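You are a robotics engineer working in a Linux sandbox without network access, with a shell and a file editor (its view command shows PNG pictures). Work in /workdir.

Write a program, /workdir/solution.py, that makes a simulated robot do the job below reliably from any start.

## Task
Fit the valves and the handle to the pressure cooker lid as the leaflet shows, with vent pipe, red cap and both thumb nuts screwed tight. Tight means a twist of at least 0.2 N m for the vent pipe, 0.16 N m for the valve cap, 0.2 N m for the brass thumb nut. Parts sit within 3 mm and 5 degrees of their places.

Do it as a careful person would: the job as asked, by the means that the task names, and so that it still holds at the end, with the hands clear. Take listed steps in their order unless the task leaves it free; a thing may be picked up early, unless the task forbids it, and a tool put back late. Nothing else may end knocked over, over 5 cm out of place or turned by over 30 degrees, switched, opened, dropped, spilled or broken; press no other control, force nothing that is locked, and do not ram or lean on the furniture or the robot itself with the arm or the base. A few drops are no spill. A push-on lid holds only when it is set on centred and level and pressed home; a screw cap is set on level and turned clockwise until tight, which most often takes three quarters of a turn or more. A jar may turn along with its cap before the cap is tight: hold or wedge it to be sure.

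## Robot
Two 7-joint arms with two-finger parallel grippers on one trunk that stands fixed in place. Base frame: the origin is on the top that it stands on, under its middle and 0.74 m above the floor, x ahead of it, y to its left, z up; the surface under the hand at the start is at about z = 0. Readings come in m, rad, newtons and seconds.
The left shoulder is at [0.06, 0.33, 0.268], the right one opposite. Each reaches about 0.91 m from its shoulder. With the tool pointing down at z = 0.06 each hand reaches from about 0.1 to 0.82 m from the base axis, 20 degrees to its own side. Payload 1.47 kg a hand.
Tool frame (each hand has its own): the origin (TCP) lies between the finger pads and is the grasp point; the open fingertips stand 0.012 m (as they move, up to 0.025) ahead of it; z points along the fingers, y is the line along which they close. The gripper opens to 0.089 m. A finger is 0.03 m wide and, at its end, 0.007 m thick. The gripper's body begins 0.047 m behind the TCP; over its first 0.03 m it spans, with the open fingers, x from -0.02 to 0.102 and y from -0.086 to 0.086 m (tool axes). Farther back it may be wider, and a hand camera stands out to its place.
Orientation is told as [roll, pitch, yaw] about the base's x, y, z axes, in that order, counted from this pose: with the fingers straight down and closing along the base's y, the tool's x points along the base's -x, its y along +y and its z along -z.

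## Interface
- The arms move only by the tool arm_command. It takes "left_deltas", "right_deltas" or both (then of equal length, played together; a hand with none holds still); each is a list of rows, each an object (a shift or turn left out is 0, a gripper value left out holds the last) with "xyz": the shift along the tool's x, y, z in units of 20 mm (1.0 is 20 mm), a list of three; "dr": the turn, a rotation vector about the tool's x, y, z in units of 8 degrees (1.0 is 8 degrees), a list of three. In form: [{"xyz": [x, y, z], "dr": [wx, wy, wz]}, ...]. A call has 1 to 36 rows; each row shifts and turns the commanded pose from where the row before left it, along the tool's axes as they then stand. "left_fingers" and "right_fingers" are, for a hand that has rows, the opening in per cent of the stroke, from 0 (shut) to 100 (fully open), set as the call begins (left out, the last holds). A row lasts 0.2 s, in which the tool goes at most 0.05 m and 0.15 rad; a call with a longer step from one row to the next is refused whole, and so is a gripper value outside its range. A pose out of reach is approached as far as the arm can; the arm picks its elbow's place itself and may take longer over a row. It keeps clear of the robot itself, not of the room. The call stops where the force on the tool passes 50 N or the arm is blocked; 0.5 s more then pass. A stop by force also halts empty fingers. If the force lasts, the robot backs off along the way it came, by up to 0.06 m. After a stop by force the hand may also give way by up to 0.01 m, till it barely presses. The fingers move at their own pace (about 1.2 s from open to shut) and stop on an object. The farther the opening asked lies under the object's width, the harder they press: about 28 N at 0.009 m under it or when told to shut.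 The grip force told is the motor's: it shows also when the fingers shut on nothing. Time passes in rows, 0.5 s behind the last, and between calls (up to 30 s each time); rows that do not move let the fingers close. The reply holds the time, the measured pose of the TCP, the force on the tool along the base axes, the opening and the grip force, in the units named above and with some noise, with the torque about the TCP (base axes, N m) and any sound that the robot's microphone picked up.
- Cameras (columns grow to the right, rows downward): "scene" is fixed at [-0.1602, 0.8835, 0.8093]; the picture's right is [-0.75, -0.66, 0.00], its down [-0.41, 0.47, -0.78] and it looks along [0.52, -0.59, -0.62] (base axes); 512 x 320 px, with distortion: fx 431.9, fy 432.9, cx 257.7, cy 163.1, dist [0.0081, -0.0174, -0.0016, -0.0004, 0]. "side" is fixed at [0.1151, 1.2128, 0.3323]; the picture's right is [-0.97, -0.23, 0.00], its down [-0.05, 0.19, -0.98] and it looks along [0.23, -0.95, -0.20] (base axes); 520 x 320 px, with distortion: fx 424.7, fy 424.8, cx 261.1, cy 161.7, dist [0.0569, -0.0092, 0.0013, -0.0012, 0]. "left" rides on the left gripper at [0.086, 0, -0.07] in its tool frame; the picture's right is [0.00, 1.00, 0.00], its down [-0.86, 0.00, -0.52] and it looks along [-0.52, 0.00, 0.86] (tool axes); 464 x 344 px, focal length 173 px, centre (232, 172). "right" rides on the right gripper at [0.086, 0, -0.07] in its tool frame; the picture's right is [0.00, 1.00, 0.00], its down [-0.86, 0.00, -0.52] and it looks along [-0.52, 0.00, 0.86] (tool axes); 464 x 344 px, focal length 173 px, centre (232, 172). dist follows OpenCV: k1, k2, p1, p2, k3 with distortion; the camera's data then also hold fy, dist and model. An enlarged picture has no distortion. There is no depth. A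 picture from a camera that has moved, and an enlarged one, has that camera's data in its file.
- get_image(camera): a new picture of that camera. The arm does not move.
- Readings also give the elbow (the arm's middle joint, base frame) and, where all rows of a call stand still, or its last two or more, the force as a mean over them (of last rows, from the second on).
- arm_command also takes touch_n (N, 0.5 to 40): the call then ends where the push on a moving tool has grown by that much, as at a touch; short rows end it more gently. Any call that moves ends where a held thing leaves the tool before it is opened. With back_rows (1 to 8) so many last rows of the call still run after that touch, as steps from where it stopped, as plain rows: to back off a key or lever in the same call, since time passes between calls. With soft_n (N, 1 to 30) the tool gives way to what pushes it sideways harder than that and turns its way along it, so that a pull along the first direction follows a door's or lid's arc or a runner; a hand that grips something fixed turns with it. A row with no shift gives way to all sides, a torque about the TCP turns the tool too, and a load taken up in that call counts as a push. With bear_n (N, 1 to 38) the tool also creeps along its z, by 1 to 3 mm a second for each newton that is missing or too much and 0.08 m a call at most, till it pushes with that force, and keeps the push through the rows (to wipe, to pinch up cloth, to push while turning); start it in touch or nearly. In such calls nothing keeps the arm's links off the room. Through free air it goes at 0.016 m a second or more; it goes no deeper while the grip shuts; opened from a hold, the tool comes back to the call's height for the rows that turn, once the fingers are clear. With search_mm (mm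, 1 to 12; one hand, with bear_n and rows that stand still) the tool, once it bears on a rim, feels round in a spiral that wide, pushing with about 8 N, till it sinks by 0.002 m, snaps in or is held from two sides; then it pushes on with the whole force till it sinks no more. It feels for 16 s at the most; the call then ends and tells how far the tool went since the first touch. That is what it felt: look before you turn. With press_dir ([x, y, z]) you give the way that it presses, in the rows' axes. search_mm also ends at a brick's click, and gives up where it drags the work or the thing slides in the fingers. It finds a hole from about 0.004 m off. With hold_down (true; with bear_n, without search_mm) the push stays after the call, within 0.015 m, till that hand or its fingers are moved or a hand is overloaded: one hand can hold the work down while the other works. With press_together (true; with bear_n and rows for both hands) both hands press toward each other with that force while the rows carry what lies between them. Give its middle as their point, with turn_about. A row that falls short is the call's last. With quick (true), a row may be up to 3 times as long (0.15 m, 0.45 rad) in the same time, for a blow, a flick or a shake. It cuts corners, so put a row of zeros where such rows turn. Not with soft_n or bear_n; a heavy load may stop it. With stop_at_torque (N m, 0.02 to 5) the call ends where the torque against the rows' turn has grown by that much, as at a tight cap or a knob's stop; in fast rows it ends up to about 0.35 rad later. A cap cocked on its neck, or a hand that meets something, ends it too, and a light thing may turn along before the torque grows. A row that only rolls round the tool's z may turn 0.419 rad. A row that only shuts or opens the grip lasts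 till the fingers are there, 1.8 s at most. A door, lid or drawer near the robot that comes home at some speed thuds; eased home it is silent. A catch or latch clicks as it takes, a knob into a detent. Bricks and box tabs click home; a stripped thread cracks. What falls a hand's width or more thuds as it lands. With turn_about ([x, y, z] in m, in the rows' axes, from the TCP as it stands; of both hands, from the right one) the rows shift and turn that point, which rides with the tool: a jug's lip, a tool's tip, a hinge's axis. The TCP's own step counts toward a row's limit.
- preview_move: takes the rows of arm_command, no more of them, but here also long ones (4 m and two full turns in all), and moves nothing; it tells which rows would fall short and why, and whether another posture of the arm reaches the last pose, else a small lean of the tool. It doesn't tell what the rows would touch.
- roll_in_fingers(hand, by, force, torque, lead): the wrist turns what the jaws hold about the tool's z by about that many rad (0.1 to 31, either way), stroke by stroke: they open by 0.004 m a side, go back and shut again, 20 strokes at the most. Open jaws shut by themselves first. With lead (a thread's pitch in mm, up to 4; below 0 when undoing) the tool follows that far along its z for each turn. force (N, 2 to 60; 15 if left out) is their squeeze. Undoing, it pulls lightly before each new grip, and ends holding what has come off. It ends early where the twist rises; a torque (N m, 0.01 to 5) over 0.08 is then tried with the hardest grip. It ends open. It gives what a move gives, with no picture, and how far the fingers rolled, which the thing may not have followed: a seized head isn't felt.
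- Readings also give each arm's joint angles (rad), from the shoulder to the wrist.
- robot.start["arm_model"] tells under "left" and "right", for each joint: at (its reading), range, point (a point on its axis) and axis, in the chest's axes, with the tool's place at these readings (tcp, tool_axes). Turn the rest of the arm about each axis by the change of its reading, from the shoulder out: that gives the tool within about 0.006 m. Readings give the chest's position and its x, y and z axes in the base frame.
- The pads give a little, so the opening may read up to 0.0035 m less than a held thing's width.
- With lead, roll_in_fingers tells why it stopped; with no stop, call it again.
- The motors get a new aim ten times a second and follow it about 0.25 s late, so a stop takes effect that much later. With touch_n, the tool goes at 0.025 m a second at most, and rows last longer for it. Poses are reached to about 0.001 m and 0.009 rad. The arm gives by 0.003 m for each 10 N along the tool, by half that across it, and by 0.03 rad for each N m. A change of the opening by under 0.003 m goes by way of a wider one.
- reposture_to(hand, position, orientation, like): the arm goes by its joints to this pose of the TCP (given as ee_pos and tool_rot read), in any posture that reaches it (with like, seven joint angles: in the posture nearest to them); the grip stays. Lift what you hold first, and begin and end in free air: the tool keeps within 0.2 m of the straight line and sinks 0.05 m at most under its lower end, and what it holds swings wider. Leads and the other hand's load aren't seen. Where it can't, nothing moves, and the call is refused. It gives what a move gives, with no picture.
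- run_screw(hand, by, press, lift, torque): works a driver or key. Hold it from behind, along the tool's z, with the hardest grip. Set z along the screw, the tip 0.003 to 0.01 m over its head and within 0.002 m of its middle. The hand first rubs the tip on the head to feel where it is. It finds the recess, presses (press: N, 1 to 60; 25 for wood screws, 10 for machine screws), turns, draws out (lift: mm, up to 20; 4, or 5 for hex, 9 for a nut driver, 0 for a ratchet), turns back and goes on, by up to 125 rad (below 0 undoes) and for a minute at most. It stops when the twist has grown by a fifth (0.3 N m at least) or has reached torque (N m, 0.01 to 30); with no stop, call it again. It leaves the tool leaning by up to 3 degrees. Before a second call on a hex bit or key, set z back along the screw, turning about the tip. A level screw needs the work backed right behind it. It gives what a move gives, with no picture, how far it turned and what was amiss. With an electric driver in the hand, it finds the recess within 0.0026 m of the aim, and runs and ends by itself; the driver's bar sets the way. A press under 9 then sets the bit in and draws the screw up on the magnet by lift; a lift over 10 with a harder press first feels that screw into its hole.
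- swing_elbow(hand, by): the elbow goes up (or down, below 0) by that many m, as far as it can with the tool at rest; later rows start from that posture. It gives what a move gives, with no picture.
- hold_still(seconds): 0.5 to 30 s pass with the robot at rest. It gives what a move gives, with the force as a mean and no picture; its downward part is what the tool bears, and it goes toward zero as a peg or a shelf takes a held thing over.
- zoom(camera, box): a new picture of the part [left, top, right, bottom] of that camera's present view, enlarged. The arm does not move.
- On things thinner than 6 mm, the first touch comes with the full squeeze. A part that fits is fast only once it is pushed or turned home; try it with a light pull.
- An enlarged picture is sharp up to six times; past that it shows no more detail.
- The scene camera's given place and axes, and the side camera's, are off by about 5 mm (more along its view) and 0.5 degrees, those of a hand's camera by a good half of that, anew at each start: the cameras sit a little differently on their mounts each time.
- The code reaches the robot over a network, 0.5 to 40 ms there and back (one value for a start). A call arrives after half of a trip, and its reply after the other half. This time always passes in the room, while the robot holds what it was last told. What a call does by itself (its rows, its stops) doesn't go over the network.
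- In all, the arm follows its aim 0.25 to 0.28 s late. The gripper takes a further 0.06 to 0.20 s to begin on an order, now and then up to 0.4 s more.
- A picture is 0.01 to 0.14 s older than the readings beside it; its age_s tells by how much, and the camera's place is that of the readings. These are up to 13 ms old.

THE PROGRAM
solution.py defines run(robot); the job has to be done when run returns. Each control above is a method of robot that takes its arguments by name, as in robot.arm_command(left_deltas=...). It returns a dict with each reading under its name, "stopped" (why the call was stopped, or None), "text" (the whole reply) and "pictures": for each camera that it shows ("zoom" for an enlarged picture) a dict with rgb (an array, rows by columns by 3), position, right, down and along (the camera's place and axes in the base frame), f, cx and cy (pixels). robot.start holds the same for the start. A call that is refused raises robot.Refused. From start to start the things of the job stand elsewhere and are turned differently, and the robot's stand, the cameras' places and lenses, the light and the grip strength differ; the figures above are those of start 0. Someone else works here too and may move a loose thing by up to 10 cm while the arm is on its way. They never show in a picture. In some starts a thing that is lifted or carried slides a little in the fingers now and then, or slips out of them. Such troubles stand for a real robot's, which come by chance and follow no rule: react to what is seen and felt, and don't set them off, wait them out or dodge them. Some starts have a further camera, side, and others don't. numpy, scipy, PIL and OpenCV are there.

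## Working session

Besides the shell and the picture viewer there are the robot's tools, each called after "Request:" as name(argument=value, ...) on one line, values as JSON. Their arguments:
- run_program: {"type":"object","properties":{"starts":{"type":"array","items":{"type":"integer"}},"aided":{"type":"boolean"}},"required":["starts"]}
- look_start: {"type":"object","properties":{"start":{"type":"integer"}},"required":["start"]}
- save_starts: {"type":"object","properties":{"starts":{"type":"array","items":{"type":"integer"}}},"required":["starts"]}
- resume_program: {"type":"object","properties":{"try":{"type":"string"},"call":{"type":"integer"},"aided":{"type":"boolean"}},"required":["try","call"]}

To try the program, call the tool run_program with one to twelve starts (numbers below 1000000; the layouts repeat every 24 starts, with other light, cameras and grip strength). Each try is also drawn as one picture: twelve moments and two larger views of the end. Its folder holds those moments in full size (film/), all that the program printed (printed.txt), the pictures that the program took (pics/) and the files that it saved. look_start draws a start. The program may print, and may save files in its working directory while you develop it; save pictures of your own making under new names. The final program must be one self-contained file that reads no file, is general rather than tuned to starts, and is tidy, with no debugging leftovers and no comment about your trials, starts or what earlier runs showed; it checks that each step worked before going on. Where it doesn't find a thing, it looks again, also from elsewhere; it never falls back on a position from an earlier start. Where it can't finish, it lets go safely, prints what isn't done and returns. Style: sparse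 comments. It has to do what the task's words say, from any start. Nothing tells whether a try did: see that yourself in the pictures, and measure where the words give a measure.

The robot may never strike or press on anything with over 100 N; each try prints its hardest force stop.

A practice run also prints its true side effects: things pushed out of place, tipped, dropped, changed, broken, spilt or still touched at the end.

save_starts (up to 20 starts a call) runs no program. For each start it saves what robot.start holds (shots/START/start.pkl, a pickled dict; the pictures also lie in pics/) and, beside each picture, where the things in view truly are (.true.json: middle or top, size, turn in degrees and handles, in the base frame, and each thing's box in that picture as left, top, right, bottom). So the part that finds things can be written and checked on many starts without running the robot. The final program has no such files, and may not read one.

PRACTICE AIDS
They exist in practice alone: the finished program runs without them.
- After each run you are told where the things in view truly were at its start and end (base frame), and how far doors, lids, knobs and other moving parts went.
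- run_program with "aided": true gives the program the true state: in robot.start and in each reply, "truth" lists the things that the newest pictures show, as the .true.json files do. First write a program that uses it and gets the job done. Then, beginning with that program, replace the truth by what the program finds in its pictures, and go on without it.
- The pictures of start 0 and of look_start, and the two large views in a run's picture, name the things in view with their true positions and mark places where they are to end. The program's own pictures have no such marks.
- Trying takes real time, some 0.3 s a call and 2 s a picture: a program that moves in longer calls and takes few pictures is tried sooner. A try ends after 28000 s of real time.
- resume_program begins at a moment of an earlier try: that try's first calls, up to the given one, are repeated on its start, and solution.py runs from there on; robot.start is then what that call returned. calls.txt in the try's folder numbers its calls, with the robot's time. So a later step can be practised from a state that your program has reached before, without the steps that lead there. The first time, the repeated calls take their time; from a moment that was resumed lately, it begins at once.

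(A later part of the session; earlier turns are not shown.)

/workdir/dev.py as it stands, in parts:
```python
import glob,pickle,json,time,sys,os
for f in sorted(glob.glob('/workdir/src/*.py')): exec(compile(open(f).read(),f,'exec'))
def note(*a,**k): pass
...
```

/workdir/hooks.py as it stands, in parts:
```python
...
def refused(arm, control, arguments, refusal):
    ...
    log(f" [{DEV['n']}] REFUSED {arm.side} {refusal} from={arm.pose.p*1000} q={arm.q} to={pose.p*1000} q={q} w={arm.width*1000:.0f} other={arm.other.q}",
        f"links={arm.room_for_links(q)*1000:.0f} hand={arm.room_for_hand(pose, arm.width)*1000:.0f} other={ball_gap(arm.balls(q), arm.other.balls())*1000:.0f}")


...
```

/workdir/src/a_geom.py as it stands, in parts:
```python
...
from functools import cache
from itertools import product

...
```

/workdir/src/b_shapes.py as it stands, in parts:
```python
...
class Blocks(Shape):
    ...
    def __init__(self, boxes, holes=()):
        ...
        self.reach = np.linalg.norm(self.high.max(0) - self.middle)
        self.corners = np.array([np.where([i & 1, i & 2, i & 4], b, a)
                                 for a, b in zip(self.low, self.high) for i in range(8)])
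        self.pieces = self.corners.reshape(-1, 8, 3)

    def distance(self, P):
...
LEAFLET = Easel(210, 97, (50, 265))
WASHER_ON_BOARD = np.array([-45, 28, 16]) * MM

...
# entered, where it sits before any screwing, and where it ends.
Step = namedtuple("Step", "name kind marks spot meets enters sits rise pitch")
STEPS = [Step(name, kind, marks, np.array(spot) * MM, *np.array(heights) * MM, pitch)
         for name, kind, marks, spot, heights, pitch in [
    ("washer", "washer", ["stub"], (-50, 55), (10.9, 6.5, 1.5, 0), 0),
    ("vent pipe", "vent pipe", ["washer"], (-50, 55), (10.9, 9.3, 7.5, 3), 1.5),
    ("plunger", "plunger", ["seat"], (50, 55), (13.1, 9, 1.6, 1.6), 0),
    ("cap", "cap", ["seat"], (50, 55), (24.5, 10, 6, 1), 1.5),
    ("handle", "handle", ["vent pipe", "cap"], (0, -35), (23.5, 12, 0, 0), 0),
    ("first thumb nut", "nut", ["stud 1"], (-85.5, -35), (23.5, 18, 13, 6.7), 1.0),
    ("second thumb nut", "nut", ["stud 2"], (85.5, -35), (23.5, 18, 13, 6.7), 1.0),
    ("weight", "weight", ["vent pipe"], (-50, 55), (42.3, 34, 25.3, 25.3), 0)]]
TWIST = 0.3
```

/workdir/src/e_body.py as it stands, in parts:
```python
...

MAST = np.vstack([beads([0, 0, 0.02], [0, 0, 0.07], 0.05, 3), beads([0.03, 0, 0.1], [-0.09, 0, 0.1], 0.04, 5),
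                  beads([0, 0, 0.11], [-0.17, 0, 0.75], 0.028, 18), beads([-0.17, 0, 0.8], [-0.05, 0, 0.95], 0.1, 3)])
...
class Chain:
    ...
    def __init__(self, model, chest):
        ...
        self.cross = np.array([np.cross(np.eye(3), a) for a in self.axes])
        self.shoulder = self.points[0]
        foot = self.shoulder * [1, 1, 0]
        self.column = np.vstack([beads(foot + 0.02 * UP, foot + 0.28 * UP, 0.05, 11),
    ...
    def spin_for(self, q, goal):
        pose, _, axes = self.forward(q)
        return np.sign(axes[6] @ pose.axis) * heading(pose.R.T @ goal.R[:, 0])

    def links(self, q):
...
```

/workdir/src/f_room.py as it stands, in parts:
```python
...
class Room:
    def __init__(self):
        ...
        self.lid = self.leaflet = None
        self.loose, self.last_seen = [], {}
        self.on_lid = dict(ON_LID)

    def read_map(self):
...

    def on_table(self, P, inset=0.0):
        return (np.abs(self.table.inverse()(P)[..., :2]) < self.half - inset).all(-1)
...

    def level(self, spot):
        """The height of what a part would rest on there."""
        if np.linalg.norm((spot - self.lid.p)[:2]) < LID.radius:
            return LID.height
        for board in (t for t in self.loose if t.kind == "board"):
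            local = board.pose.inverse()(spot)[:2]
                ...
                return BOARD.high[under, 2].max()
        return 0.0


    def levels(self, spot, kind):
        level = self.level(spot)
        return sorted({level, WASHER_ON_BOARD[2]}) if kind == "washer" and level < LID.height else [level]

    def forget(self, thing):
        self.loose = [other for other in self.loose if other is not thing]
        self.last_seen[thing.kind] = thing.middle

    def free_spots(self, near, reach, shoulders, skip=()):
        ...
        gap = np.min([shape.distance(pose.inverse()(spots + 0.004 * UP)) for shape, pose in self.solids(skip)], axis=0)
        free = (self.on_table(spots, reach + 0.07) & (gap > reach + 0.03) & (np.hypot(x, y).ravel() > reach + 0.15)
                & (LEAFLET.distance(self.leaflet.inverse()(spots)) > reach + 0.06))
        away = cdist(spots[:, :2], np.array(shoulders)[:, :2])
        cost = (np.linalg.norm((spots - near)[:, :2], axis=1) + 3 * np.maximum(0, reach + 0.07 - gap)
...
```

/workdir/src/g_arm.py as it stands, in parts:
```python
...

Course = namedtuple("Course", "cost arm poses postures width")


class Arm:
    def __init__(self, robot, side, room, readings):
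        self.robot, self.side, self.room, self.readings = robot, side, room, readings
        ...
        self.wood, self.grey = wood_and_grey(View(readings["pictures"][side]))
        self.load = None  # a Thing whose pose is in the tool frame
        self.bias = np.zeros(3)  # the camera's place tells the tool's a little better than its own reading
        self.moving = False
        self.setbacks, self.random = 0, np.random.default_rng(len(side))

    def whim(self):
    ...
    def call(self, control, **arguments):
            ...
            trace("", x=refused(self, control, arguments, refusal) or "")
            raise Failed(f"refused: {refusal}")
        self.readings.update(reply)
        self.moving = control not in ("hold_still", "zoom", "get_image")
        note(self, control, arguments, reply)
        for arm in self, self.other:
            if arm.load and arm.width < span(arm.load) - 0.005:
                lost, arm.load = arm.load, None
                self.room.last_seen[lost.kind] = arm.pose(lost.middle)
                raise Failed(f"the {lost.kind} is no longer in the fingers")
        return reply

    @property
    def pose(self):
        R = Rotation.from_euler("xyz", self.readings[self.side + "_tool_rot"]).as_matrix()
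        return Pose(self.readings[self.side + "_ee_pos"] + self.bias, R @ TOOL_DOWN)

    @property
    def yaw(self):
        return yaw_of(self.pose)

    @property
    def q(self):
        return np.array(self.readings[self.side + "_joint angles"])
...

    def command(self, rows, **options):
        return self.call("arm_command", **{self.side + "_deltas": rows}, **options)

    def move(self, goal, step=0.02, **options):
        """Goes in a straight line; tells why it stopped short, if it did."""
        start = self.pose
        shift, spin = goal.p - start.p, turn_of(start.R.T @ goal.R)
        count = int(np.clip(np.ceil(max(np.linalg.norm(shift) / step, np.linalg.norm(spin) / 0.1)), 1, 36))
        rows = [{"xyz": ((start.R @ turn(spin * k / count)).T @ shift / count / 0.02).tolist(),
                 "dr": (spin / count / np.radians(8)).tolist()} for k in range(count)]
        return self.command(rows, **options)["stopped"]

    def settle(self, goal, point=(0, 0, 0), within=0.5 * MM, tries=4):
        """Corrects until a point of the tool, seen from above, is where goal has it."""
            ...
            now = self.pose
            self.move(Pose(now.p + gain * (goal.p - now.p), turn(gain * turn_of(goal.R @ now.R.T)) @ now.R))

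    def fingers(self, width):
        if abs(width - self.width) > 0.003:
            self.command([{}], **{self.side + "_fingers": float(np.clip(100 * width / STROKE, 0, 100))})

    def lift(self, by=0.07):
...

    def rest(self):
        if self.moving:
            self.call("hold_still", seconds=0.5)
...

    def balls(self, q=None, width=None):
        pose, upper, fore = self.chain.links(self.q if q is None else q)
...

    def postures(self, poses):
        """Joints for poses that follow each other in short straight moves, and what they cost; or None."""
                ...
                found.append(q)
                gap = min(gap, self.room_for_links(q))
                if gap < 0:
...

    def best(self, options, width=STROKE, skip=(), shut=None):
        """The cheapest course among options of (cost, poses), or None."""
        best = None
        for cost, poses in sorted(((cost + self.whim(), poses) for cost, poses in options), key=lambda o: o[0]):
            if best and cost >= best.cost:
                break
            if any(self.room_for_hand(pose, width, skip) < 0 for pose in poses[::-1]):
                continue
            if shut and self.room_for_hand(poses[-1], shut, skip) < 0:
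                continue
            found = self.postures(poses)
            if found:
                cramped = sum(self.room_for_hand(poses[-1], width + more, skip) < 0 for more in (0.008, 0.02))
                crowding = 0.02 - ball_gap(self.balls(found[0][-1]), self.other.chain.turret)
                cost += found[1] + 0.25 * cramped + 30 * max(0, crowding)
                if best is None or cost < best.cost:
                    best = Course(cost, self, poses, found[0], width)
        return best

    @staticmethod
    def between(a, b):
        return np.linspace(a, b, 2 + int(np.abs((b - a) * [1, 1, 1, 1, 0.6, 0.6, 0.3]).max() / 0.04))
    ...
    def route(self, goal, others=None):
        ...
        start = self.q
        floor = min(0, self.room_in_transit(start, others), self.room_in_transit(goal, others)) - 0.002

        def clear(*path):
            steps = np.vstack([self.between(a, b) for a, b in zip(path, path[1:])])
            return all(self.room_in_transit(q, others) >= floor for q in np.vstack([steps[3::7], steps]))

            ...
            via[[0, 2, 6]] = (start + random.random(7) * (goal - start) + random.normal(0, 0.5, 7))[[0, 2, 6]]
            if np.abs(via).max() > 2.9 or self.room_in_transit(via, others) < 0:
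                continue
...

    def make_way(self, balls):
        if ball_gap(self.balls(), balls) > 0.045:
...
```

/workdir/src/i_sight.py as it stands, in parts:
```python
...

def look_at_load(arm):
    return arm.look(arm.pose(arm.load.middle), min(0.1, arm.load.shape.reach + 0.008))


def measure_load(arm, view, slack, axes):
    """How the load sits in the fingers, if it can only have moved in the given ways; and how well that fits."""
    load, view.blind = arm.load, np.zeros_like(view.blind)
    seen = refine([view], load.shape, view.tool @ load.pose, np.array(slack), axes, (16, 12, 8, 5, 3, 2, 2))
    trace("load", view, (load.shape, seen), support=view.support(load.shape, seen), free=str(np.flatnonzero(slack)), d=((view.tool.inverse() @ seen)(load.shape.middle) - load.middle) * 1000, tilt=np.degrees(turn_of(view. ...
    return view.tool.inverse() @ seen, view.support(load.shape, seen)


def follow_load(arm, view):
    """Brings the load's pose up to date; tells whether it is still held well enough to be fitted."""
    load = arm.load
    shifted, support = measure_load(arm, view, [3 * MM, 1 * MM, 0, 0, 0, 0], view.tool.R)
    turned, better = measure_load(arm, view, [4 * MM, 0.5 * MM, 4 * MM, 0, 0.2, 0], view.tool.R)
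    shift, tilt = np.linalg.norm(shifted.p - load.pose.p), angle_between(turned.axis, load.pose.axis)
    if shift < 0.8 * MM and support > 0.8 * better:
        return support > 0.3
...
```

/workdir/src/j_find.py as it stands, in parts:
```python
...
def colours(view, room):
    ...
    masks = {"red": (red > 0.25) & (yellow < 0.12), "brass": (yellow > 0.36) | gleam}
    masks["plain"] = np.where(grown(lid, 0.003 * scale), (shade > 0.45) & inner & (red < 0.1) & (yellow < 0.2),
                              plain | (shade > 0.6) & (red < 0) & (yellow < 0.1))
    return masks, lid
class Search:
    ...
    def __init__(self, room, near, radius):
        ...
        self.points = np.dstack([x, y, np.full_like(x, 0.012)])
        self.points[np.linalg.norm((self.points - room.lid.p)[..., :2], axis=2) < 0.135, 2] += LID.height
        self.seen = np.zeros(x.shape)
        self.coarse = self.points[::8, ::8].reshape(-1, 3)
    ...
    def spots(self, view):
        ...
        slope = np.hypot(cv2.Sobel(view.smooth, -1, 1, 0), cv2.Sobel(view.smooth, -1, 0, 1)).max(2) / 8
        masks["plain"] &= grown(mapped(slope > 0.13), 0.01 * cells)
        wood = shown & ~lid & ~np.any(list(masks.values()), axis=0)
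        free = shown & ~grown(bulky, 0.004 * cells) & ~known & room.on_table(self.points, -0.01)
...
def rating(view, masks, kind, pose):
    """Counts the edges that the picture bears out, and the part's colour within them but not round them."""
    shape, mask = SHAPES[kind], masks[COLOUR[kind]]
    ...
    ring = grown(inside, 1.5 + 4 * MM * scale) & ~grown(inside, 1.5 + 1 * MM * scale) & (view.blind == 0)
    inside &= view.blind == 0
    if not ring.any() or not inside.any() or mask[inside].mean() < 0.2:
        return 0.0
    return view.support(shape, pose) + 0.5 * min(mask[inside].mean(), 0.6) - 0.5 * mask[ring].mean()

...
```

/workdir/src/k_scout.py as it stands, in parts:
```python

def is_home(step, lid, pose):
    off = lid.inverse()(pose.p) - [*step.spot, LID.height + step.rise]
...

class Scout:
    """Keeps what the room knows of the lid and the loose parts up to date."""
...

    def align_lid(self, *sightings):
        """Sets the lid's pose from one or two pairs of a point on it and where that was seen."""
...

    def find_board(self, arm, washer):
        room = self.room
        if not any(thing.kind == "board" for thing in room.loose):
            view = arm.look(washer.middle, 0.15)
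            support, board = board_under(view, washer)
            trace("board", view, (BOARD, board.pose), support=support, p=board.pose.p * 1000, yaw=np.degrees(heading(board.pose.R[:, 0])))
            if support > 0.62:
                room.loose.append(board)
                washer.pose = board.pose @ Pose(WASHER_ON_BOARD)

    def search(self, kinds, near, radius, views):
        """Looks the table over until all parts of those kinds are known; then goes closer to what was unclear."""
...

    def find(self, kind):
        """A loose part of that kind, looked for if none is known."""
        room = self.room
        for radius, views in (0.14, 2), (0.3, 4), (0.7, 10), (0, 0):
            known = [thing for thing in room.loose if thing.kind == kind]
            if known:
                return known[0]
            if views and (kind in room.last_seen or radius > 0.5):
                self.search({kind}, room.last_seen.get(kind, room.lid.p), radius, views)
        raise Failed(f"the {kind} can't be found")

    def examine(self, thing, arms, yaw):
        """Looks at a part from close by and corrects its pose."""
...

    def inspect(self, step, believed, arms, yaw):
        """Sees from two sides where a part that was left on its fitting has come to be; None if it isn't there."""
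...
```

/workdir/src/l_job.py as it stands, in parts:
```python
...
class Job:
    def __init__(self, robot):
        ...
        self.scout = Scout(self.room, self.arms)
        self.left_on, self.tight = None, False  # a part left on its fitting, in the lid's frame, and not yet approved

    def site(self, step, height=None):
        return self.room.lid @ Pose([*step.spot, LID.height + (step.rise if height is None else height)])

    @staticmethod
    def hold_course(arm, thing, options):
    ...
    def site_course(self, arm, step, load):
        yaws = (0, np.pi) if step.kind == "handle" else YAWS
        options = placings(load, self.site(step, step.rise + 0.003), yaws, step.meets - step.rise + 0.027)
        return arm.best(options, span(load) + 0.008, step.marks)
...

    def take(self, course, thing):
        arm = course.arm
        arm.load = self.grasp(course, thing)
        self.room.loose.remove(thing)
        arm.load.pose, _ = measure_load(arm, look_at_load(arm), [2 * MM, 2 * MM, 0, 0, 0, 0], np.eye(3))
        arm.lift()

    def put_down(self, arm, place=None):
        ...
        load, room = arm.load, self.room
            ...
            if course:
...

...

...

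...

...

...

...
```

```bash
cd /workdir; cp -r src src_ctx5; python3 - <<'EOF'
import re
def sub(f, a, b, n=1):
    t=open(f).read()
    assert t.count(a)>=1, (f,a[:60])
    assert n!=1 or t.count(a)==1, (f,a[:60],t.count(a))
    open(f,'w').write(t.replace(a,b))
# shapes
f='src/b_shapes.py'
sub(f,'''        self.corners = np.array([np.where([i & 1, i & 2, i & 4], b, a)
                                 for a, b in zip(self.low, self.high) for i in range(8)])
        self.pieces = self.corners.reshape(-1, 8, 3)
''','''        ends = np.array([np.where([i & 1, i & 2, i & 4], b, a) for a, b in zip(self.low, self.high) for i in range(8)])
        self.corners = np.linspace(ends[::2], ends[1::2], 4).reshape(-1, 3)
        self.pieces = ends.reshape(-1, 8, 3)
''')
t=open(f).read()
t=t[:t.index('Step = namedtuple')]+'''Step = namedtuple("Step", "name kind marks spot meets enters sits rise pitch")
STEPS = [Step(name, kind, marks, np.array(spot) * MM, *np.array(sizes) * MM) for name, kind, marks, spot, sizes in [
    ("washer", "washer", ["stub"], (-50, 55), (10.9, 6.5, 1.5, 0, 0)),
    ("vent pipe", "vent pipe", ["washer"], (-50, 55), (10.9, 9.3, 7.5, 3, 1.5)),
    ("plunger", "plunger", ["seat"], (50, 55), (13.1, 9, 2, 2, 0)),
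    ("cap", "cap", ["seat"], (50, 55), (24.5, 10, 6, 1.8, 1.5)),
    ("handle", "handle", ["stud 1", "stud 2"], (0, -35), (23.5, 12, 0, 0, 0)),
    ("first thumb nut", "nut", ["stud 1"], (-85.5, -35), (23.5, 18, 13, 7.2, 1)),
    ("second thumb nut", "nut", ["stud 2"], (85.5, -35), (23.5, 18, 13, 7.2, 1)),
    ("weight", "weight", ["vent pipe"], (-50, 55), (42.3, 34, 25.3, 25.3, 0))]]
TIGHT = 0.2  # N m
'''
open(f,'w').write(t)

# body
f='src/e_body.py'
sub(f,'''MAST = np.vstack([beads([0, 0, 0.02]''','''OPEN_HAND = np.vstack([hand_balls(STROKE), finger_balls(STROKE)[::4]])
MAST = np.vstack([beads([0, 0, 0.02]''')

# room
f='src/f_room.py'
sub(f,'''        self.loose, self.last_seen = [], {}
''','''        self.loose, self.last_seen, self.blocked = [], {}, []
''')
sub(f,'''        if np.linalg.norm((spot - self.lid.p)[:2]) < LID.radius:
            return LID.height
''','''        out = self.from_lid(spot)
        if out < LID.radius:
            return np.interp(-out, -LID.profile[1:, 0], LID.profile[1:, 1])
''')
sub(f,'''    def level(self, spot):''','''    def from_lid(self, P):
        return np.linalg.norm((P - self.lid.p)[..., :2], axis=-1)

    def level(self, spot):''')
sub(f,'''        return 0.0


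    def levels(self, spot, kind):
        level = self.level(spot)
        return sorted({level, WASHER_ON_BOARD[2]}) if kind == "washer" and level < LID.height else [level]
''','''        return 0.0

    def levels(self, spot, kind):
        """The heights that a part seen about there may rest at."""
        levels, out = {self.level(spot)}, self.from_lid(spot)
        if abs(out - 0.135) < 0.03:
            levels |= {0.0, LID.height}
        if kind == "washer" and out > LID.radius:
            levels.add(WASHER_ON_BOARD[2])
        return sorted(levels)
''')
sub(f,'''        free = (self.on_table(spots, reach + 0.07) & (gap > reach + 0.03) & (np.hypot(x, y).ravel() > reach + 0.15)
''','''        avoid = cdist(spots, [[0, 0, 0], *self.feet, *self.blocked]).min(1)
        free = (self.on_table(spots, reach + 0.07) & (gap > reach + 0.03) & (avoid > reach + 0.14)
''')
sub(f,'''        self.loose, self.last_seen, self.blocked = [], {}, []
''','''        self.loose, self.last_seen = [], {}
        self.keep_off = [np.zeros(3)]  # places near which nothing is put down
''')
sub(f,'''        avoid = cdist(spots, [[0, 0, 0], *self.feet, *self.blocked]).min(1)
        free = (self.on_table(spots, reach + 0.07) & (gap > reach + 0.03) & (avoid > reach + 0.14)
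''','''        free = (self.on_table(spots, reach + 0.07) & (gap > reach + 0.03)
                & (cdist(spots, self.keep_off).min(1) > reach + 0.15)
''')

# arm
f='src/g_arm.py'
sub(f,'''Course = namedtuple("Course", "cost arm poses postures width")
''','''Course = namedtuple("Course", "cost arm poses postures width")
APART = 0.026  # the least gap between the two arms
''')
sub(f,'''        self.load = None  # a Thing whose pose is in the tool frame
''','''        self.load, self.gripped = None, 0.0  # a Thing whose pose is in the tool frame, and the opening round it
''')
sub(f,'''        self.setbacks, self.random = 0, np.random.default_rng(len(side))
''','''        self.setbacks, self.refused, self.random = 0, [], np.random.default_rng(len(side))
        azimuths = np.sign(self.chain.shoulder[1]) * np.radians(np.arange(-60, 151, 15))
        spots = (0.3, 0.36), (0.42, 0.36), (0.3, 0.2), (0.42, 0.2), (0.2, 0.25), (0.22, 0.42)
        self.waiting = [q for q in (self.posture_at(a, *spot) for a, spot in product(azimuths, spots)) if q is not None]
        room.keep_off.append(self.chain.shoulder * [1, 1, 0])
''')
sub(f,'''            raise Failed(f"refused: {refusal}")
''','''            if "like" in arguments:
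                self.refused.append(np.array(arguments["like"]))
            raise Failed(f"refused: {refusal}")
''')
sub(f,'''        for arm in self, self.other:
            if arm.load and arm.width < span(arm.load) - 0.005:
                lost, arm.load = arm.load, None
                self.room.last_seen[lost.kind] = arm.pose(lost.middle)
                raise Failed(f"the {lost.kind} is no longer in the fingers")
        return reply
''','''        for arm in self, self.other:
            if arm.load and abs(arm.width - arm.gripped) > 0.005:
                kind, arm.gripped = arm.load.kind, arm.width
                if arm.width < 0.003:
                    arm.give_up_load()
                raise Failed(f"the {kind} has slipped")
        return reply

    def give_up_load(self):
        thing, self.load = Thing(self.load.kind, self.pose @ self.load.pose), None
        self.room.last_seen[thing.kind] = thing.middle
        return thing
''')
sub(f,'''    def command(self, rows, **options):
        return self.call("arm_command", **{self.side + "_deltas": rows}, **options)
''','''    @property
    def spin(self):
        """The last joint's angle, clockwise as the hand sees it."""
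        return self.q[6] * np.sign(self.chain.axes[6] @ self.chain.tool.axis)

    def command(self, rows, width=None, **options):
        """Tells why the rows stopped short, if they did."""
        if width is not None:
            options[self.side + "_fingers"] = float(np.clip(100 * width / STROKE, 0, 100))
        return self.call("arm_command", **{self.side + "_deltas": rows}, **options)["stopped"]
''')
sub(f,'''        """Goes in a straight line; tells why it stopped short, if it did."""
''','')
sub(f,'''        rows = [{"xyz": ((start.R @ turn(spin * k / count)).T @ shift / count / 0.02).tolist(),
                 "dr": (spin / count / np.radians(8)).tolist()} for k in range(count)]
        return self.command(rows, **options)["stopped"]
''','''        return self.command([row((start.R @ turn(spin * k / count)).T @ shift / count, spin / count)
                             for k in range(count)], **options)

    def roll(self, angle, width, torque, shift, pace=0.41):
        """Sets the fingers and rolls the hand, with a shift on the way. Tells how far it rolled and if it met the
        torque."""
        count, yaw, shift = int(np.ceil(abs(angle) / pace + 1e-6)), self.yaw, shift @ self.pose.R
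        rows = [{}, row(shift * [1, 1, 0])] + [row(shift * UP / count, UP * angle / count)] * count
        stopped = self.command(rows, width, stop_at_torque=torque)
        if stopped and "torque" not in stopped:
            raise Failed(stopped)
        return angle / 2 + wrap(yaw - self.yaw - angle / 2), bool(stopped)

    def roll_range(self):
        """Between which spins the hand may roll where it is; the other arm makes way."""
        ends, sense = [], np.sign(self.spin * self.q[6]) or 1
        for way in -1, 1:
            q = self.q
            while way * sense * q[6] < 1.8:
                further = q + np.eye(7)[6] * 0.1 * way * sense
                if min(self.gaps(further, self.room.on_lid)) < 0:
                    break
                q = further
            ends.append(q)
        self.other.make_way(np.vstack([self.balls(q) for q in self.between(*ends)]))
        return [sense * q[6] for q in ends]
''')
sub(f,'''class Arm:
''','''def row(shift, spin=np.zeros(3)):
    return {"xyz": (shift / 0.02).tolist(), "dr": (spin / np.radians(8)).tolist()}


class Arm:
''')
sub(f,'''            self.move(Pose(now.p + gain * (goal.p - now.p), turn(gain * turn_of(goal.R @ now.R.T)) @ now.R))
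''','''            self.move(Pose(now.p + gain * (goal.p - now.p), turn(gain * turn_of(goal.R @ now.R.T)) @ now.R))
        if np.linalg.norm(self.pose.p - goal.p) > 3.5 * MM:
            raise Failed(f"the {self.side} hand does not get where it is sent")
''')
sub(f,'''            self.command([{}], **{self.side + "_fingers": float(np.clip(100 * width / STROKE, 0, 100))})
''','''            self.command([{}], width)
''')
sub(f,'''    def rest(self):
''','''    def lift_off(self):
        """Lifts what is gripped a little, and tells whether it came alone; if not, sets it back."""
        start = self.pose
        self.move(start.shifted(0.008 * UP), step=0.002)
        self.rest()
        alone = self.readings[self.side + "_contact_force"][2] > -4
        if not alone:
            self.move(start, step=0.001)
        return alone

    def rest(self):
''')
t=open(f).read()
a=t.index('    def balls(self, q=None'); b=t.index('    def postures(self, poses)')
t=t[:a]+'''    def tips(self, pose, width):
        """Balls for the fingers and what they hold."""
        balls = finger_balls(round(width, 3))[::4]
        if self.load:
            balls = np.vstack([balls, np.pad(self.load.pose(self.load.shape.corners), ((0, 0), (0, 1)))])
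        return placed(pose, balls)

    def balls(self, q=None):
        pose, upper, fore = self.chain.links(self.q if q is None else q)
        return np.vstack([upper, fore, placed(pose, hand_balls(round(self.width, 3))), self.tips(pose, self.width)])

    def hand_gaps(self, pose, width, skip=()):
        """Spare clearances of the hand alone at a pose."""
        room, columns = self.room, np.vstack([self.chain.column, self.other.chain.column])
        hand, fingers = (placed(pose, f(round(width, 3))) for f in (hand_balls, finger_balls))
        whole = np.vstack([hand, self.tips(pose, width)])
        return [room.gap_to_things(fingers, skip), room.gap_to_things(hand, skip) - 0.004,
                room.gap_to_leaflet(whole) - 0.012, room.gap_to_walls(whole), ball_gap(whole, MAST) - 0.003,
                ball_gap(np.vstack([whole, placed(pose, OPEN_HAND)]), columns) - 0.01]

    def link_gaps(self, q):
        """Spare clearances of the links from all but the other arm's moving links."""
        pose, upper, fore = self.chain.links(q)
        links, hand = np.vstack([upper[3:], fore]), placed(pose, hand_balls(0.05))
        return [self.room.gap_to_walls(links), self.room.gap_to_leaflet(links) - 0.02,
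                (links[:, 2] - links[:, 3]).min() - 0.1, ball_gap(links, MAST) - 0.005,
                ball_gap(links, self.other.chain.column) - 0.015, ball_gap(fore[6:], self.chain.column),
                ball_gap(hand, np.vstack([upper, fore[:6]])),
                min([np.abs(q - refused).max() for refused in self.refused], default=1) - 0.12]

    def gaps(self, q, skip=()):
        return self.link_gaps(q) + self.hand_gaps(self.chain.forward(q)[0], self.width, skip)

    def transit_gaps(self, q, others=None):
        tips = self.tips(self.chain.forward(q)[0], self.width)
        return np.array(self.gaps(q) + [self.room.gap_to_things(tips) - 0.02, self.room.gap_to_leaflet(tips) - 0.03,
                                        1 if others is None else ball_gap(self.balls(q), others) - APART])

'''+t[b:]
t=t.replace('gap = min(gap, self.room_for_links(q))','gap = min(gap, *self.link_gaps(q))')
a=t.index('    def best(self'); b=t.index('    @staticmethod\n    def between')
t=t[:a]+'''    def best(self, options, width=STROKE, skip=(), shut=None):
        """The cheapest course among options of (cost, poses), or None."""
        def fits(pose, opening):
            return min(self.hand_gaps(pose, opening, skip)) >= 0

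        best = None
        for cost, poses in sorted(((cost + self.whim(), poses) for cost, poses in options), key=lambda o: o[0]):
            if best and cost >= best.cost:
                break
            if not all(fits(pose, width) for pose in poses[::-1]) or (shut and not fits(poses[-1], shut)):
                continue
            found = self.postures(poses)
            if found:
                balls = np.vstack([self.balls(q) for q in found[0]])
                crowding = max(0, 0.02 - ball_gap(balls, self.other.chain.turret))
                cost += found[1] + 30 * crowding + sum(0.25 for more in (0.008, 0.02) if not fits(poses[-1], width + more))
                if (best is None or cost < best.cost) and (not crowding or list(self.other.refuges(balls, 1))):
                    best = Course(cost, self, poses, found[0], width)
        return best

'''+t[b:]
t=t.replace('''        floor = min(0, self.room_in_transit(start, others), self.room_in_transit(goal, others)) - 0.002
''','''        floor = np.minimum(0, np.minimum(self.transit_gaps(start, others), self.transit_gaps(goal, others))) - 0.002
''')
t=t.replace('return all(self.room_in_transit(q, others) >= floor for q','return all((self.transit_gaps(q, others) >= floor).all() for q')
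t=t.replace('or self.room_in_transit(via, others) < 0:','or self.transit_gaps(via, others).min() < 0:')
a=t.index('    def make_way(self')
t=t[:a]+'''    def refuges(self, balls, count):
        """The best few postures in which to wait away from balls."""
        rated = []
        for q in self.waiting:
            q = np.r_[q[:6], np.clip(self.q[6], -1.6, 1.6)]
            gap = ball_gap(self.balls(q), balls)
            if gap > APART:
                rated.append((min(gap, 0.15) - 0.02 * np.abs(q - self.q).max(), q))
        return islice((q for _, q in sorted(rated, key=lambda r: -r[0]) if self.transit_gaps(q).min() > 0.005), count)

    def make_way(self, balls):
        if ball_gap(self.balls(), balls) > APART + 0.02:
            return
        for q in self.refuges(balls, 5):
            try:
                return self.follow(self.route(q, self.other.balls()))
            except Failed:
                continue
        if ball_gap(self.balls(), balls) < APART - 0.004:
            raise Failed(f"the {self.side} arm can't make way")
'''
open(f,'w').write(t)
sub('src/a_geom.py','from itertools import product','from itertools import islice, product')
EOF
grep -n "room_for_\|room_in_transit" src/*.py hooks.py t*.py dev.py | cut -c1-140
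```

```text
hooks.py:53:        f"links={arm.room_for_links(q)*1000:.0f} hand={arm.room_for_hand(pose, arm.width)*1000:.0f} other={ball_gap(arm.balls(q)
t2.py:19:                hand=[a.room_for_hand(p[1],opening(th.kind),[th]) for c,p in opts]
```

```bash
cd /workdir; cat > ed.py <<'EOF'
def sub(f, a, b, n=1):
    f = f if '/' in f or f.endswith('hooks.py') else [x for x in __import__('glob').glob('/workdir/src/*.py') if x.split('/')[-1].startswith(f)][0]
    t=open(f).read()
    assert t.count(a)>=1, (f,a[:80])
    assert n!=1 or t.count(a)==1, (f,a[:80],t.count(a))
    open(f,'w').write(t.replace(a,b))
def between(f, a, b, new):
    f = [x for x in __import__('glob').glob('/workdir/src/*.py') if x.split('/')[-1].startswith(f)][0]
    t=open(f).read(); i=t.index(a); j=t.index(b,i+1) if b else len(t)
    open(f,'w').write(t[:i]+new+t[j:])
EOF
python3 - <<'EOF'
from ed import *
sub('e','''        self.shoulder = self.points[0]
''','''        self.shoulder, self.sense = self.points[0], np.sign(self.axes[6] @ self.tool.axis)
''')
sub('e','''        pose, _, axes = self.forward(q)
        return np.sign(axes[6] @ pose.axis) * heading(pose.R.T @ goal.R[:, 0])
''','''        return self.sense * heading(self.forward(q)[0].R.T @ goal.R[:, 0])
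''')
sub('g','self.q[6] * np.sign(self.chain.axes[6] @ self.chain.tool.axis)','self.q[6] * self.chain.sense')
between('g','    def roll_range','    def settle','''    def roll_range(self):
        """Between which spins the hand may roll where it is; the other arm makes way."""
        floor, ends = np.minimum(0, self.gaps(self.q, self.room.on_lid)) - 0.002, []
        for way in -self.chain.sense, self.chain.sense:
            q, step = self.q, np.eye(7)[6] * 0.1 * way
            while way * q[6] < 1.8 and (self.gaps(q + step, self.room.on_lid) >= floor).all():
                q = q + step
            ends.append(q)
        self.other.make_way(np.vstack([self.balls(q) for q in self.between(*ends)]))
        return [self.chain.sense * q[6] for q in ends]

''')
sub('hooks.py','''f"links={arm.room_for_links(q)*1000:.0f} hand={arm.room_for_hand(pose, arm.width)*1000:.0f} other={ball_gap(arm.balls(q), arm.other.balls())*1000:.0f}")''','''f"gaps={(arm.transit_gaps(q, arm.other.balls())*1000).round()}")''')

# sight
between('i','def look_at_load','def follow_load','''def look_at_load(arm):
    load = arm.load
    if load.kind != "handle":
        return [arm.look(arm.pose(load.middle), load.shape.reach + 0.008)]
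    hole = max(load.pose(HANDLE_HOLES), key=lambda p: p[0])
    return [arm.look(), arm.look(arm.pose(hole), 0.03)]


def measure_load(arm, views, slack, axes):
    """How the load sits in the fingers, if it can only have moved in the given ways; and how well that fits."""
    load, view = arm.load, views[0]
    for each in views:
        each.blind = np.zeros_like(each.blind)
    seen = refine(views, load.shape, view.tool @ load.pose, np.array(slack), axes, (16, 12, 8, 5, 3, 2, 2))
    trace("load", views[-1], (load.shape, seen), support=view.support(load.shape, seen), free=str(np.flatnonzero(slack)), d=((view.tool.inverse() @ seen)(load.shape.middle) - load.middle) * 1000, tilt=np.degrees(turn_of(view.tool.R.T @ seen.R @ load.pose.R.T)))
    return view.tool.inverse() @ seen, view.support(load.shape, seen)


''')
sub('i','def follow_load(arm, view):','def follow_load(arm, views):')
sub('i','''    load = arm.load
    shifted, support = measure_load(arm, view, [3 * MM, 1 * MM, 0, 0, 0, 0], view.tool.R)
    turned, better = measure_load(arm, view, [4 * MM, 0.5 * MM, 4 * MM, 0, 0.2, 0], view.tool.R)
''','''    load, axes = arm.load, views[0].tool.R
    shifted, support = measure_load(arm, views, [3 * MM, 1 * MM, 0, 0, 0, 0], axes)
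    turned, better = measure_load(arm, views, [4 * MM, 0.5 * MM, 4 * MM, 0, 0.2, 0], axes)
''')
sub('b','''WASHER_ON_BOARD =''','''HANDLE_HOLES = np.array([[-85.5, 0, 0], [85.5, 0, 0]]) * MM
WASHER_ON_BOARD =''')

# find
sub('j','''    masks["plain"] = np.where(grown(lid, 0.003 * scale), (shade > 0.45) & inner & (red < 0.1) & (yellow < 0.2),
''','''    dark = (shade > 0.45) | (light < np.percentile(light[inner], 70) - 0.9 if inner.any() else False)
    masks["plain"] = np.where(grown(lid, 0.003 * scale), dark & inner & (red < 0.1) & (yellow < 0.2),
''')
sub('j','''        self.points[np.linalg.norm((self.points - room.lid.p)[..., :2], axis=2) < 0.135, 2] += LID.height
''','''        self.points[room.from_lid(self.points) < 0.135, 2] += LID.height
''')
sub('j','''        masks["plain"] &= grown(mapped(slope > 0.13), 0.01 * cells)
''','''        edges = mapped(slope > 0.13)
        masks["plain"] &= grown(edges, 0.01 * cells)
        masks["plain"] |= grown(edges & ~known, 0.004 * cells) & (room.from_lid(self.points) < 0.11)
''')
sub('j','''    inside &= view.blind == 0
''','''    inside &= view.blind == 0
    if kind in ("vent pipe", "weight") and pose(shape.middle)[2] > LID.height:
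        return view.support(shape, pose) + 0.25
''')
sub('j','''    """Counts the edges that the picture bears out, and the part's colour within them but not round them."""''',
'''    """Counts the edges that the picture bears out, and the part's colour within them but not round them, except for
    steel on the steel lid."""''')

# scout
between('k','def is_home','class Scout','''def is_on(step, pose):
    """Whether a part is upright on its fitting; its pose is counted from the lid's top there."""
    return np.hypot(*pose.p[:2]) < 0.01 and pose.p[2] < step.meets and angle_between(pose.axis, UP) < np.radians(8)


def is_home(step, pose):
    return is_on(step, pose) and abs(pose.p[2] - step.rise) < 2.5 * MM


''')
sub('k','''    def align_lid(self, *sightings):''','''    def visit(self, arm, name):
        course = view_course(arm, (self.room.lid @ self.room.on_lid[name][1]).p, 0.065, arm.yaw)
        if not course:
            raise Failed(f"no good view of the {name}")
        arm.travel(course)
        return self.sight(arm, name)

    def align_lid(self, *sightings):''')
between('k','    def find_board','    def search','''    def find_board(self, arm, washer):
        room, view = self.room, arm.look(washer.middle, 0.15)
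        support, board = board_under(view, washer)
        trace("board", view, (BOARD, board.pose), support=support, p=board.pose.p * 1000, yaw=np.degrees(heading(board.pose.R[:, 0])))
        if support > 0.62:
            room.loose = [thing for thing in room.loose if thing.kind != "board"] + [board]
            washer.pose = board.pose @ Pose(WASHER_ON_BOARD)

''')
between('k','    def find(self','    def examine','''    def find(self, kind):
        """A loose part of that kind; any that is unaccounted for is looked for first."""
        room = self.room
        for radius, views in (0.14, 2), (0.3, 4), (0.7, 10):
            if kind in self.missing() and (kind in room.last_seen or radius > 0.5):
                self.search({kind}, room.last_seen.get(kind, room.lid.p), radius, views)
        for thing in room.loose:
            if thing.kind == kind:
                return thing
        raise Failed(f"the {kind} can't be found")

''')
between('k','    def inspect',None,'''    def inspect(self, step, arms):
        """Sees from two sides how a part sits on its fitting, counted from the lid's top; None if it isn't there."""
        site, top = self.room.site(step), self.room.site(step, 0)
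        shape, _ = self.among_fittings(SHAPES[step.kind], self.room.lid.inverse() @ site)
        views = two_views(arms, site(shape.middle), SHAPES[step.kind].reach, arms[0].yaw)
        if len(views) < 2:
            raise Failed(f"no good view of the {step.name}")
        rated = []
        for lift in np.arange(0, step.meets - step.rise + 2 * MM, 3 * MM):
            guess = site.shifted(UP * lift)
            for start in [guess] + [locate(view, shape, guess, 4 * MM)[0] for view in views]:
                fit = refine(views, shape, start, LOOSE)
                merit = np.mean([view.support(shape, fit) for view in views])
                rated.append((merit + 0.08 * is_home(step, top.inverse() @ fit), top.inverse() @ fit))
        merit, seen = max(rated, key=lambda r: r[0])
        trace("inspect", views[0], (shape, top @ seen), merit=merit, p=seen.p * 1000, tilt=np.degrees(angle_between(seen.axis, UP)), other=max([m for m, f in rated if abs(f.p[2] - seen.p[2]) > 2.5 * MM], default=0))
        trace("inspect", views[1], (shape, top @ seen))
        return seen if merit > 0.6 else None
''')
sub('f','''    def on_table(self''','''    def site(self, step, height=None):
        return self.lid @ Pose([*step.spot, LID.height + (step.rise if height is None else height)])

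    def on_table(self''')

# job
between('l','        self.left_on, self.tight = None','    @staticmethod','''        self.tightened = set()

''')
t=open('src/l_job.py').read().replace('self.site(','self.room.site('); open('src/l_job.py','w').write(t)
between('l','    def take(self','    def fetch','''    def take(self, course, thing):
        arm = course.arm
        arm.load, arm.gripped = self.grasp(course, thing), arm.width
        self.room.forget(thing)
        arm.load.pose, _ = measure_load(arm, look_at_load(arm), [2 * MM, 2 * MM, 0, 0, 0, 0], np.eye(3))
        if self.room.from_lid(thing.middle) < LID.radius and not arm.lift_off():
            self.let_go(arm)
            raise Failed(f"the {thing.kind} is fast on the lid")
        arm.lift()

    @staticmethod
    def let_go(arm):
        thing = arm.give_up_load()
        arm.fingers(arm.gripped + 0.014)
        arm.lift()
        return thing

    def put_down(self, arm, place=None):
        """Puts what is held on the table, at a planned spot and yaws or else wherever there is room."""
        load, room = arm.load, self.room
        places = [(spot, YAWS) for spot in room.free_spots(arm.pose.p, load.shape.reach, [arm.chain.shoulder])]
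        for spot, yaws in [place] * bool(place) + places:
            course = arm.best(placings(load, resting(load).shifted(spot), yaws), span(load) + 0.016)
            if course:
                break
        else:
            raise Failed(f"no room to put the {load.kind} down")
        arm.travel(course)
        follow_load(arm, look_at_load(arm))
        [(_, (_, goal))] = placings(load, resting(load).shifted(spot), [arm.yaw])
        arm.move(goal.shifted(0.012 * UP), touch_n=4)
        arm.move(goal.shifted(-0.005 * UP), step=0.001, touch_n=2)
        if arm.pose.p[2] > goal.p[2] + 0.03:
            room.keep_off.append(spot)
            raise Failed(f"something is in the way where the {load.kind} was to be put down")
        thing = self.let_go(arm)
        thing.pose.p[2] = -thing.shape.lowest(thing.pose.R)
        room.loose.append(thing)

''')
between('l','    def aim(self','    def withdraw','''    def aim(self, arm, step):
        """Goes above the load's place and looks at both; returns the tool's pose with the load home."""
        load, scout, room = arm.load, self.scout, self.room
        if len(step.marks) > 1:
            scout.align_lid(*[scout.visit(arm, name) for name in step.marks])
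        course = self.site_course(arm, step, load)
        if not course:
            raise Failed(f"the place for the {step.name} is out of reach")
        arm.travel(course)
        if len(step.marks) > 1:
            views = look_at_load(arm)
        else:
            views = [arm.look((arm.pose(load.middle) + room.site(step, step.meets).p) / 2, 0.038)]
            scout.align_lid(scout.sight(arm, step.marks[0], views[0]))
        if not follow_load(arm, views):
            raise Failed(f"the {step.kind} has slid in the fingers")
        site, now = room.site(step), arm.pose @ load.pose
        R = aligning(now.axis, UP) @ now.R
        if step.kind == "handle":
            R = site.R @ about_z(np.pi * (site.R[:, 0] @ now.R[:, 0] < 0))
        return Pose(site.p, R) @ load.pose.inverse()

    def set_on(self, arm, step):
        """Brings the load onto its fitting, far enough for it to stay there."""
        load = arm.load

        def height():
            trace("height", part=(self.room.site(step, 0).inverse() @ arm.pose @ load.pose).p * 1000)
            return arm.pose(load.pose.p)[2] - LID.height

        for _ in range(4):
            goal = self.aim(arm, step)
            above = goal.shifted(UP * (step.meets - step.rise + 0.0025))
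            arm.move(above)
            arm.settle(above, load.pose(HANDLE_HOLES) if step.kind == "handle" else load.pose.p)
            trace("above", part=(self.room.site(step, 0).inverse() @ arm.pose @ load.pose).p * 1000)
            arm.move(goal.shifted(-0.002 * UP), step=0.002, touch_n=3)
            if height() > step.sits + 1.5 * MM:
                arm.command([{}], bear_n=6)
            if height() > step.enters:
                arm.command([{}, {}], bear_n=10, search_mm=4)
            views = look_at_load(arm)
            load.pose, _ = measure_load(arm, views, [0, 0.5 * MM, 3 * MM, 0, 0.02, 0], views[0].tool.R)
            if height() < step.enters:
                return self.scout.align_lid(([*step.spot, 0], arm.pose(load.pose.p)))
            arm.move(goal.shifted(UP * (step.meets - step.rise + 0.03)))
        raise Failed(f"the {step.kind} does not go onto its fitting")

    def screw(self, arm, step, height):
        """Screws the gripped part down from that height until it is tight; undoes it if it jams or doesn't take."""
        wrench = Wrench(arm, step)
        travel = height - step.rise
        tight = wrench.tighten(travel + 2.5 * MM)
        trace("screwed", tight=tight, went=wrench.advance * 1000, travel=travel * 1000)
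        if tight and wrench.advance > travel - 2 * MM:
            return self.tightened.add(step.name)
        wrench.undo(step.sits - step.rise + 3 * MM)
        raise Failed(f"the {step.name} does not screw home")

    def look_over(self, step, arms):
        """How a part sits on its fitting, if it was last seen there. If all is well, it counts as fitted."""
        room = self.room
        there = np.linalg.norm((room.last_seen.get(step.kind, np.ones(3)) - room.site(step).p)[:2]) < 0.06
        seen = there and step.kind in self.scout.missing() and self.scout.inspect(step, arms)
        if seen and (is_on(step, seen) and step.name in self.tightened if step.pitch else is_home(step, seen)):
            self.scout.align_lid(([*step.spot, 0], room.site(step, 0)(seen.p)))
            room.on_lid[step.name] = SHAPES[step.kind], room.lid.inverse() @ room.site(step)
        return seen

    def fit(self, step):
        """Fits a part, from wherever an earlier attempt has left it."""
        room = self.room
        seen = self.look_over(step, [arm for arm in self.arms if arm.calibrated])
        if step.name in room.on_lid:
            return
        self.tightened.discard(step.name)
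        if seen and step.pitch and is_on(step, seen):
            thing = Thing(step.kind, room.site(step, 0).shifted(room.lid.R @ seen.p))
            course = self.direct(thing, step)
            if not course:
                raise Failed(f"the {step.name} is out of reach")
            arm, height = course.arm, seen.p[2]
            arm.load, arm.gripped = self.grasp(course, thing), arm.width
        else:
            if seen:
                room.loose.append(Thing(step.kind, room.site(step, 0) @ seen))
            arm, height = self.fetch(step), step.sits
            self.set_on(arm, step)
        if step.pitch:
            self.screw(arm, step, height)
        self.let_go(arm)
        self.look_over(step, [arm])
        if step.name not in room.on_lid:
            raise Failed(f"the {step.name} is not home")

''')
EOF
```

```text
(no output)
```

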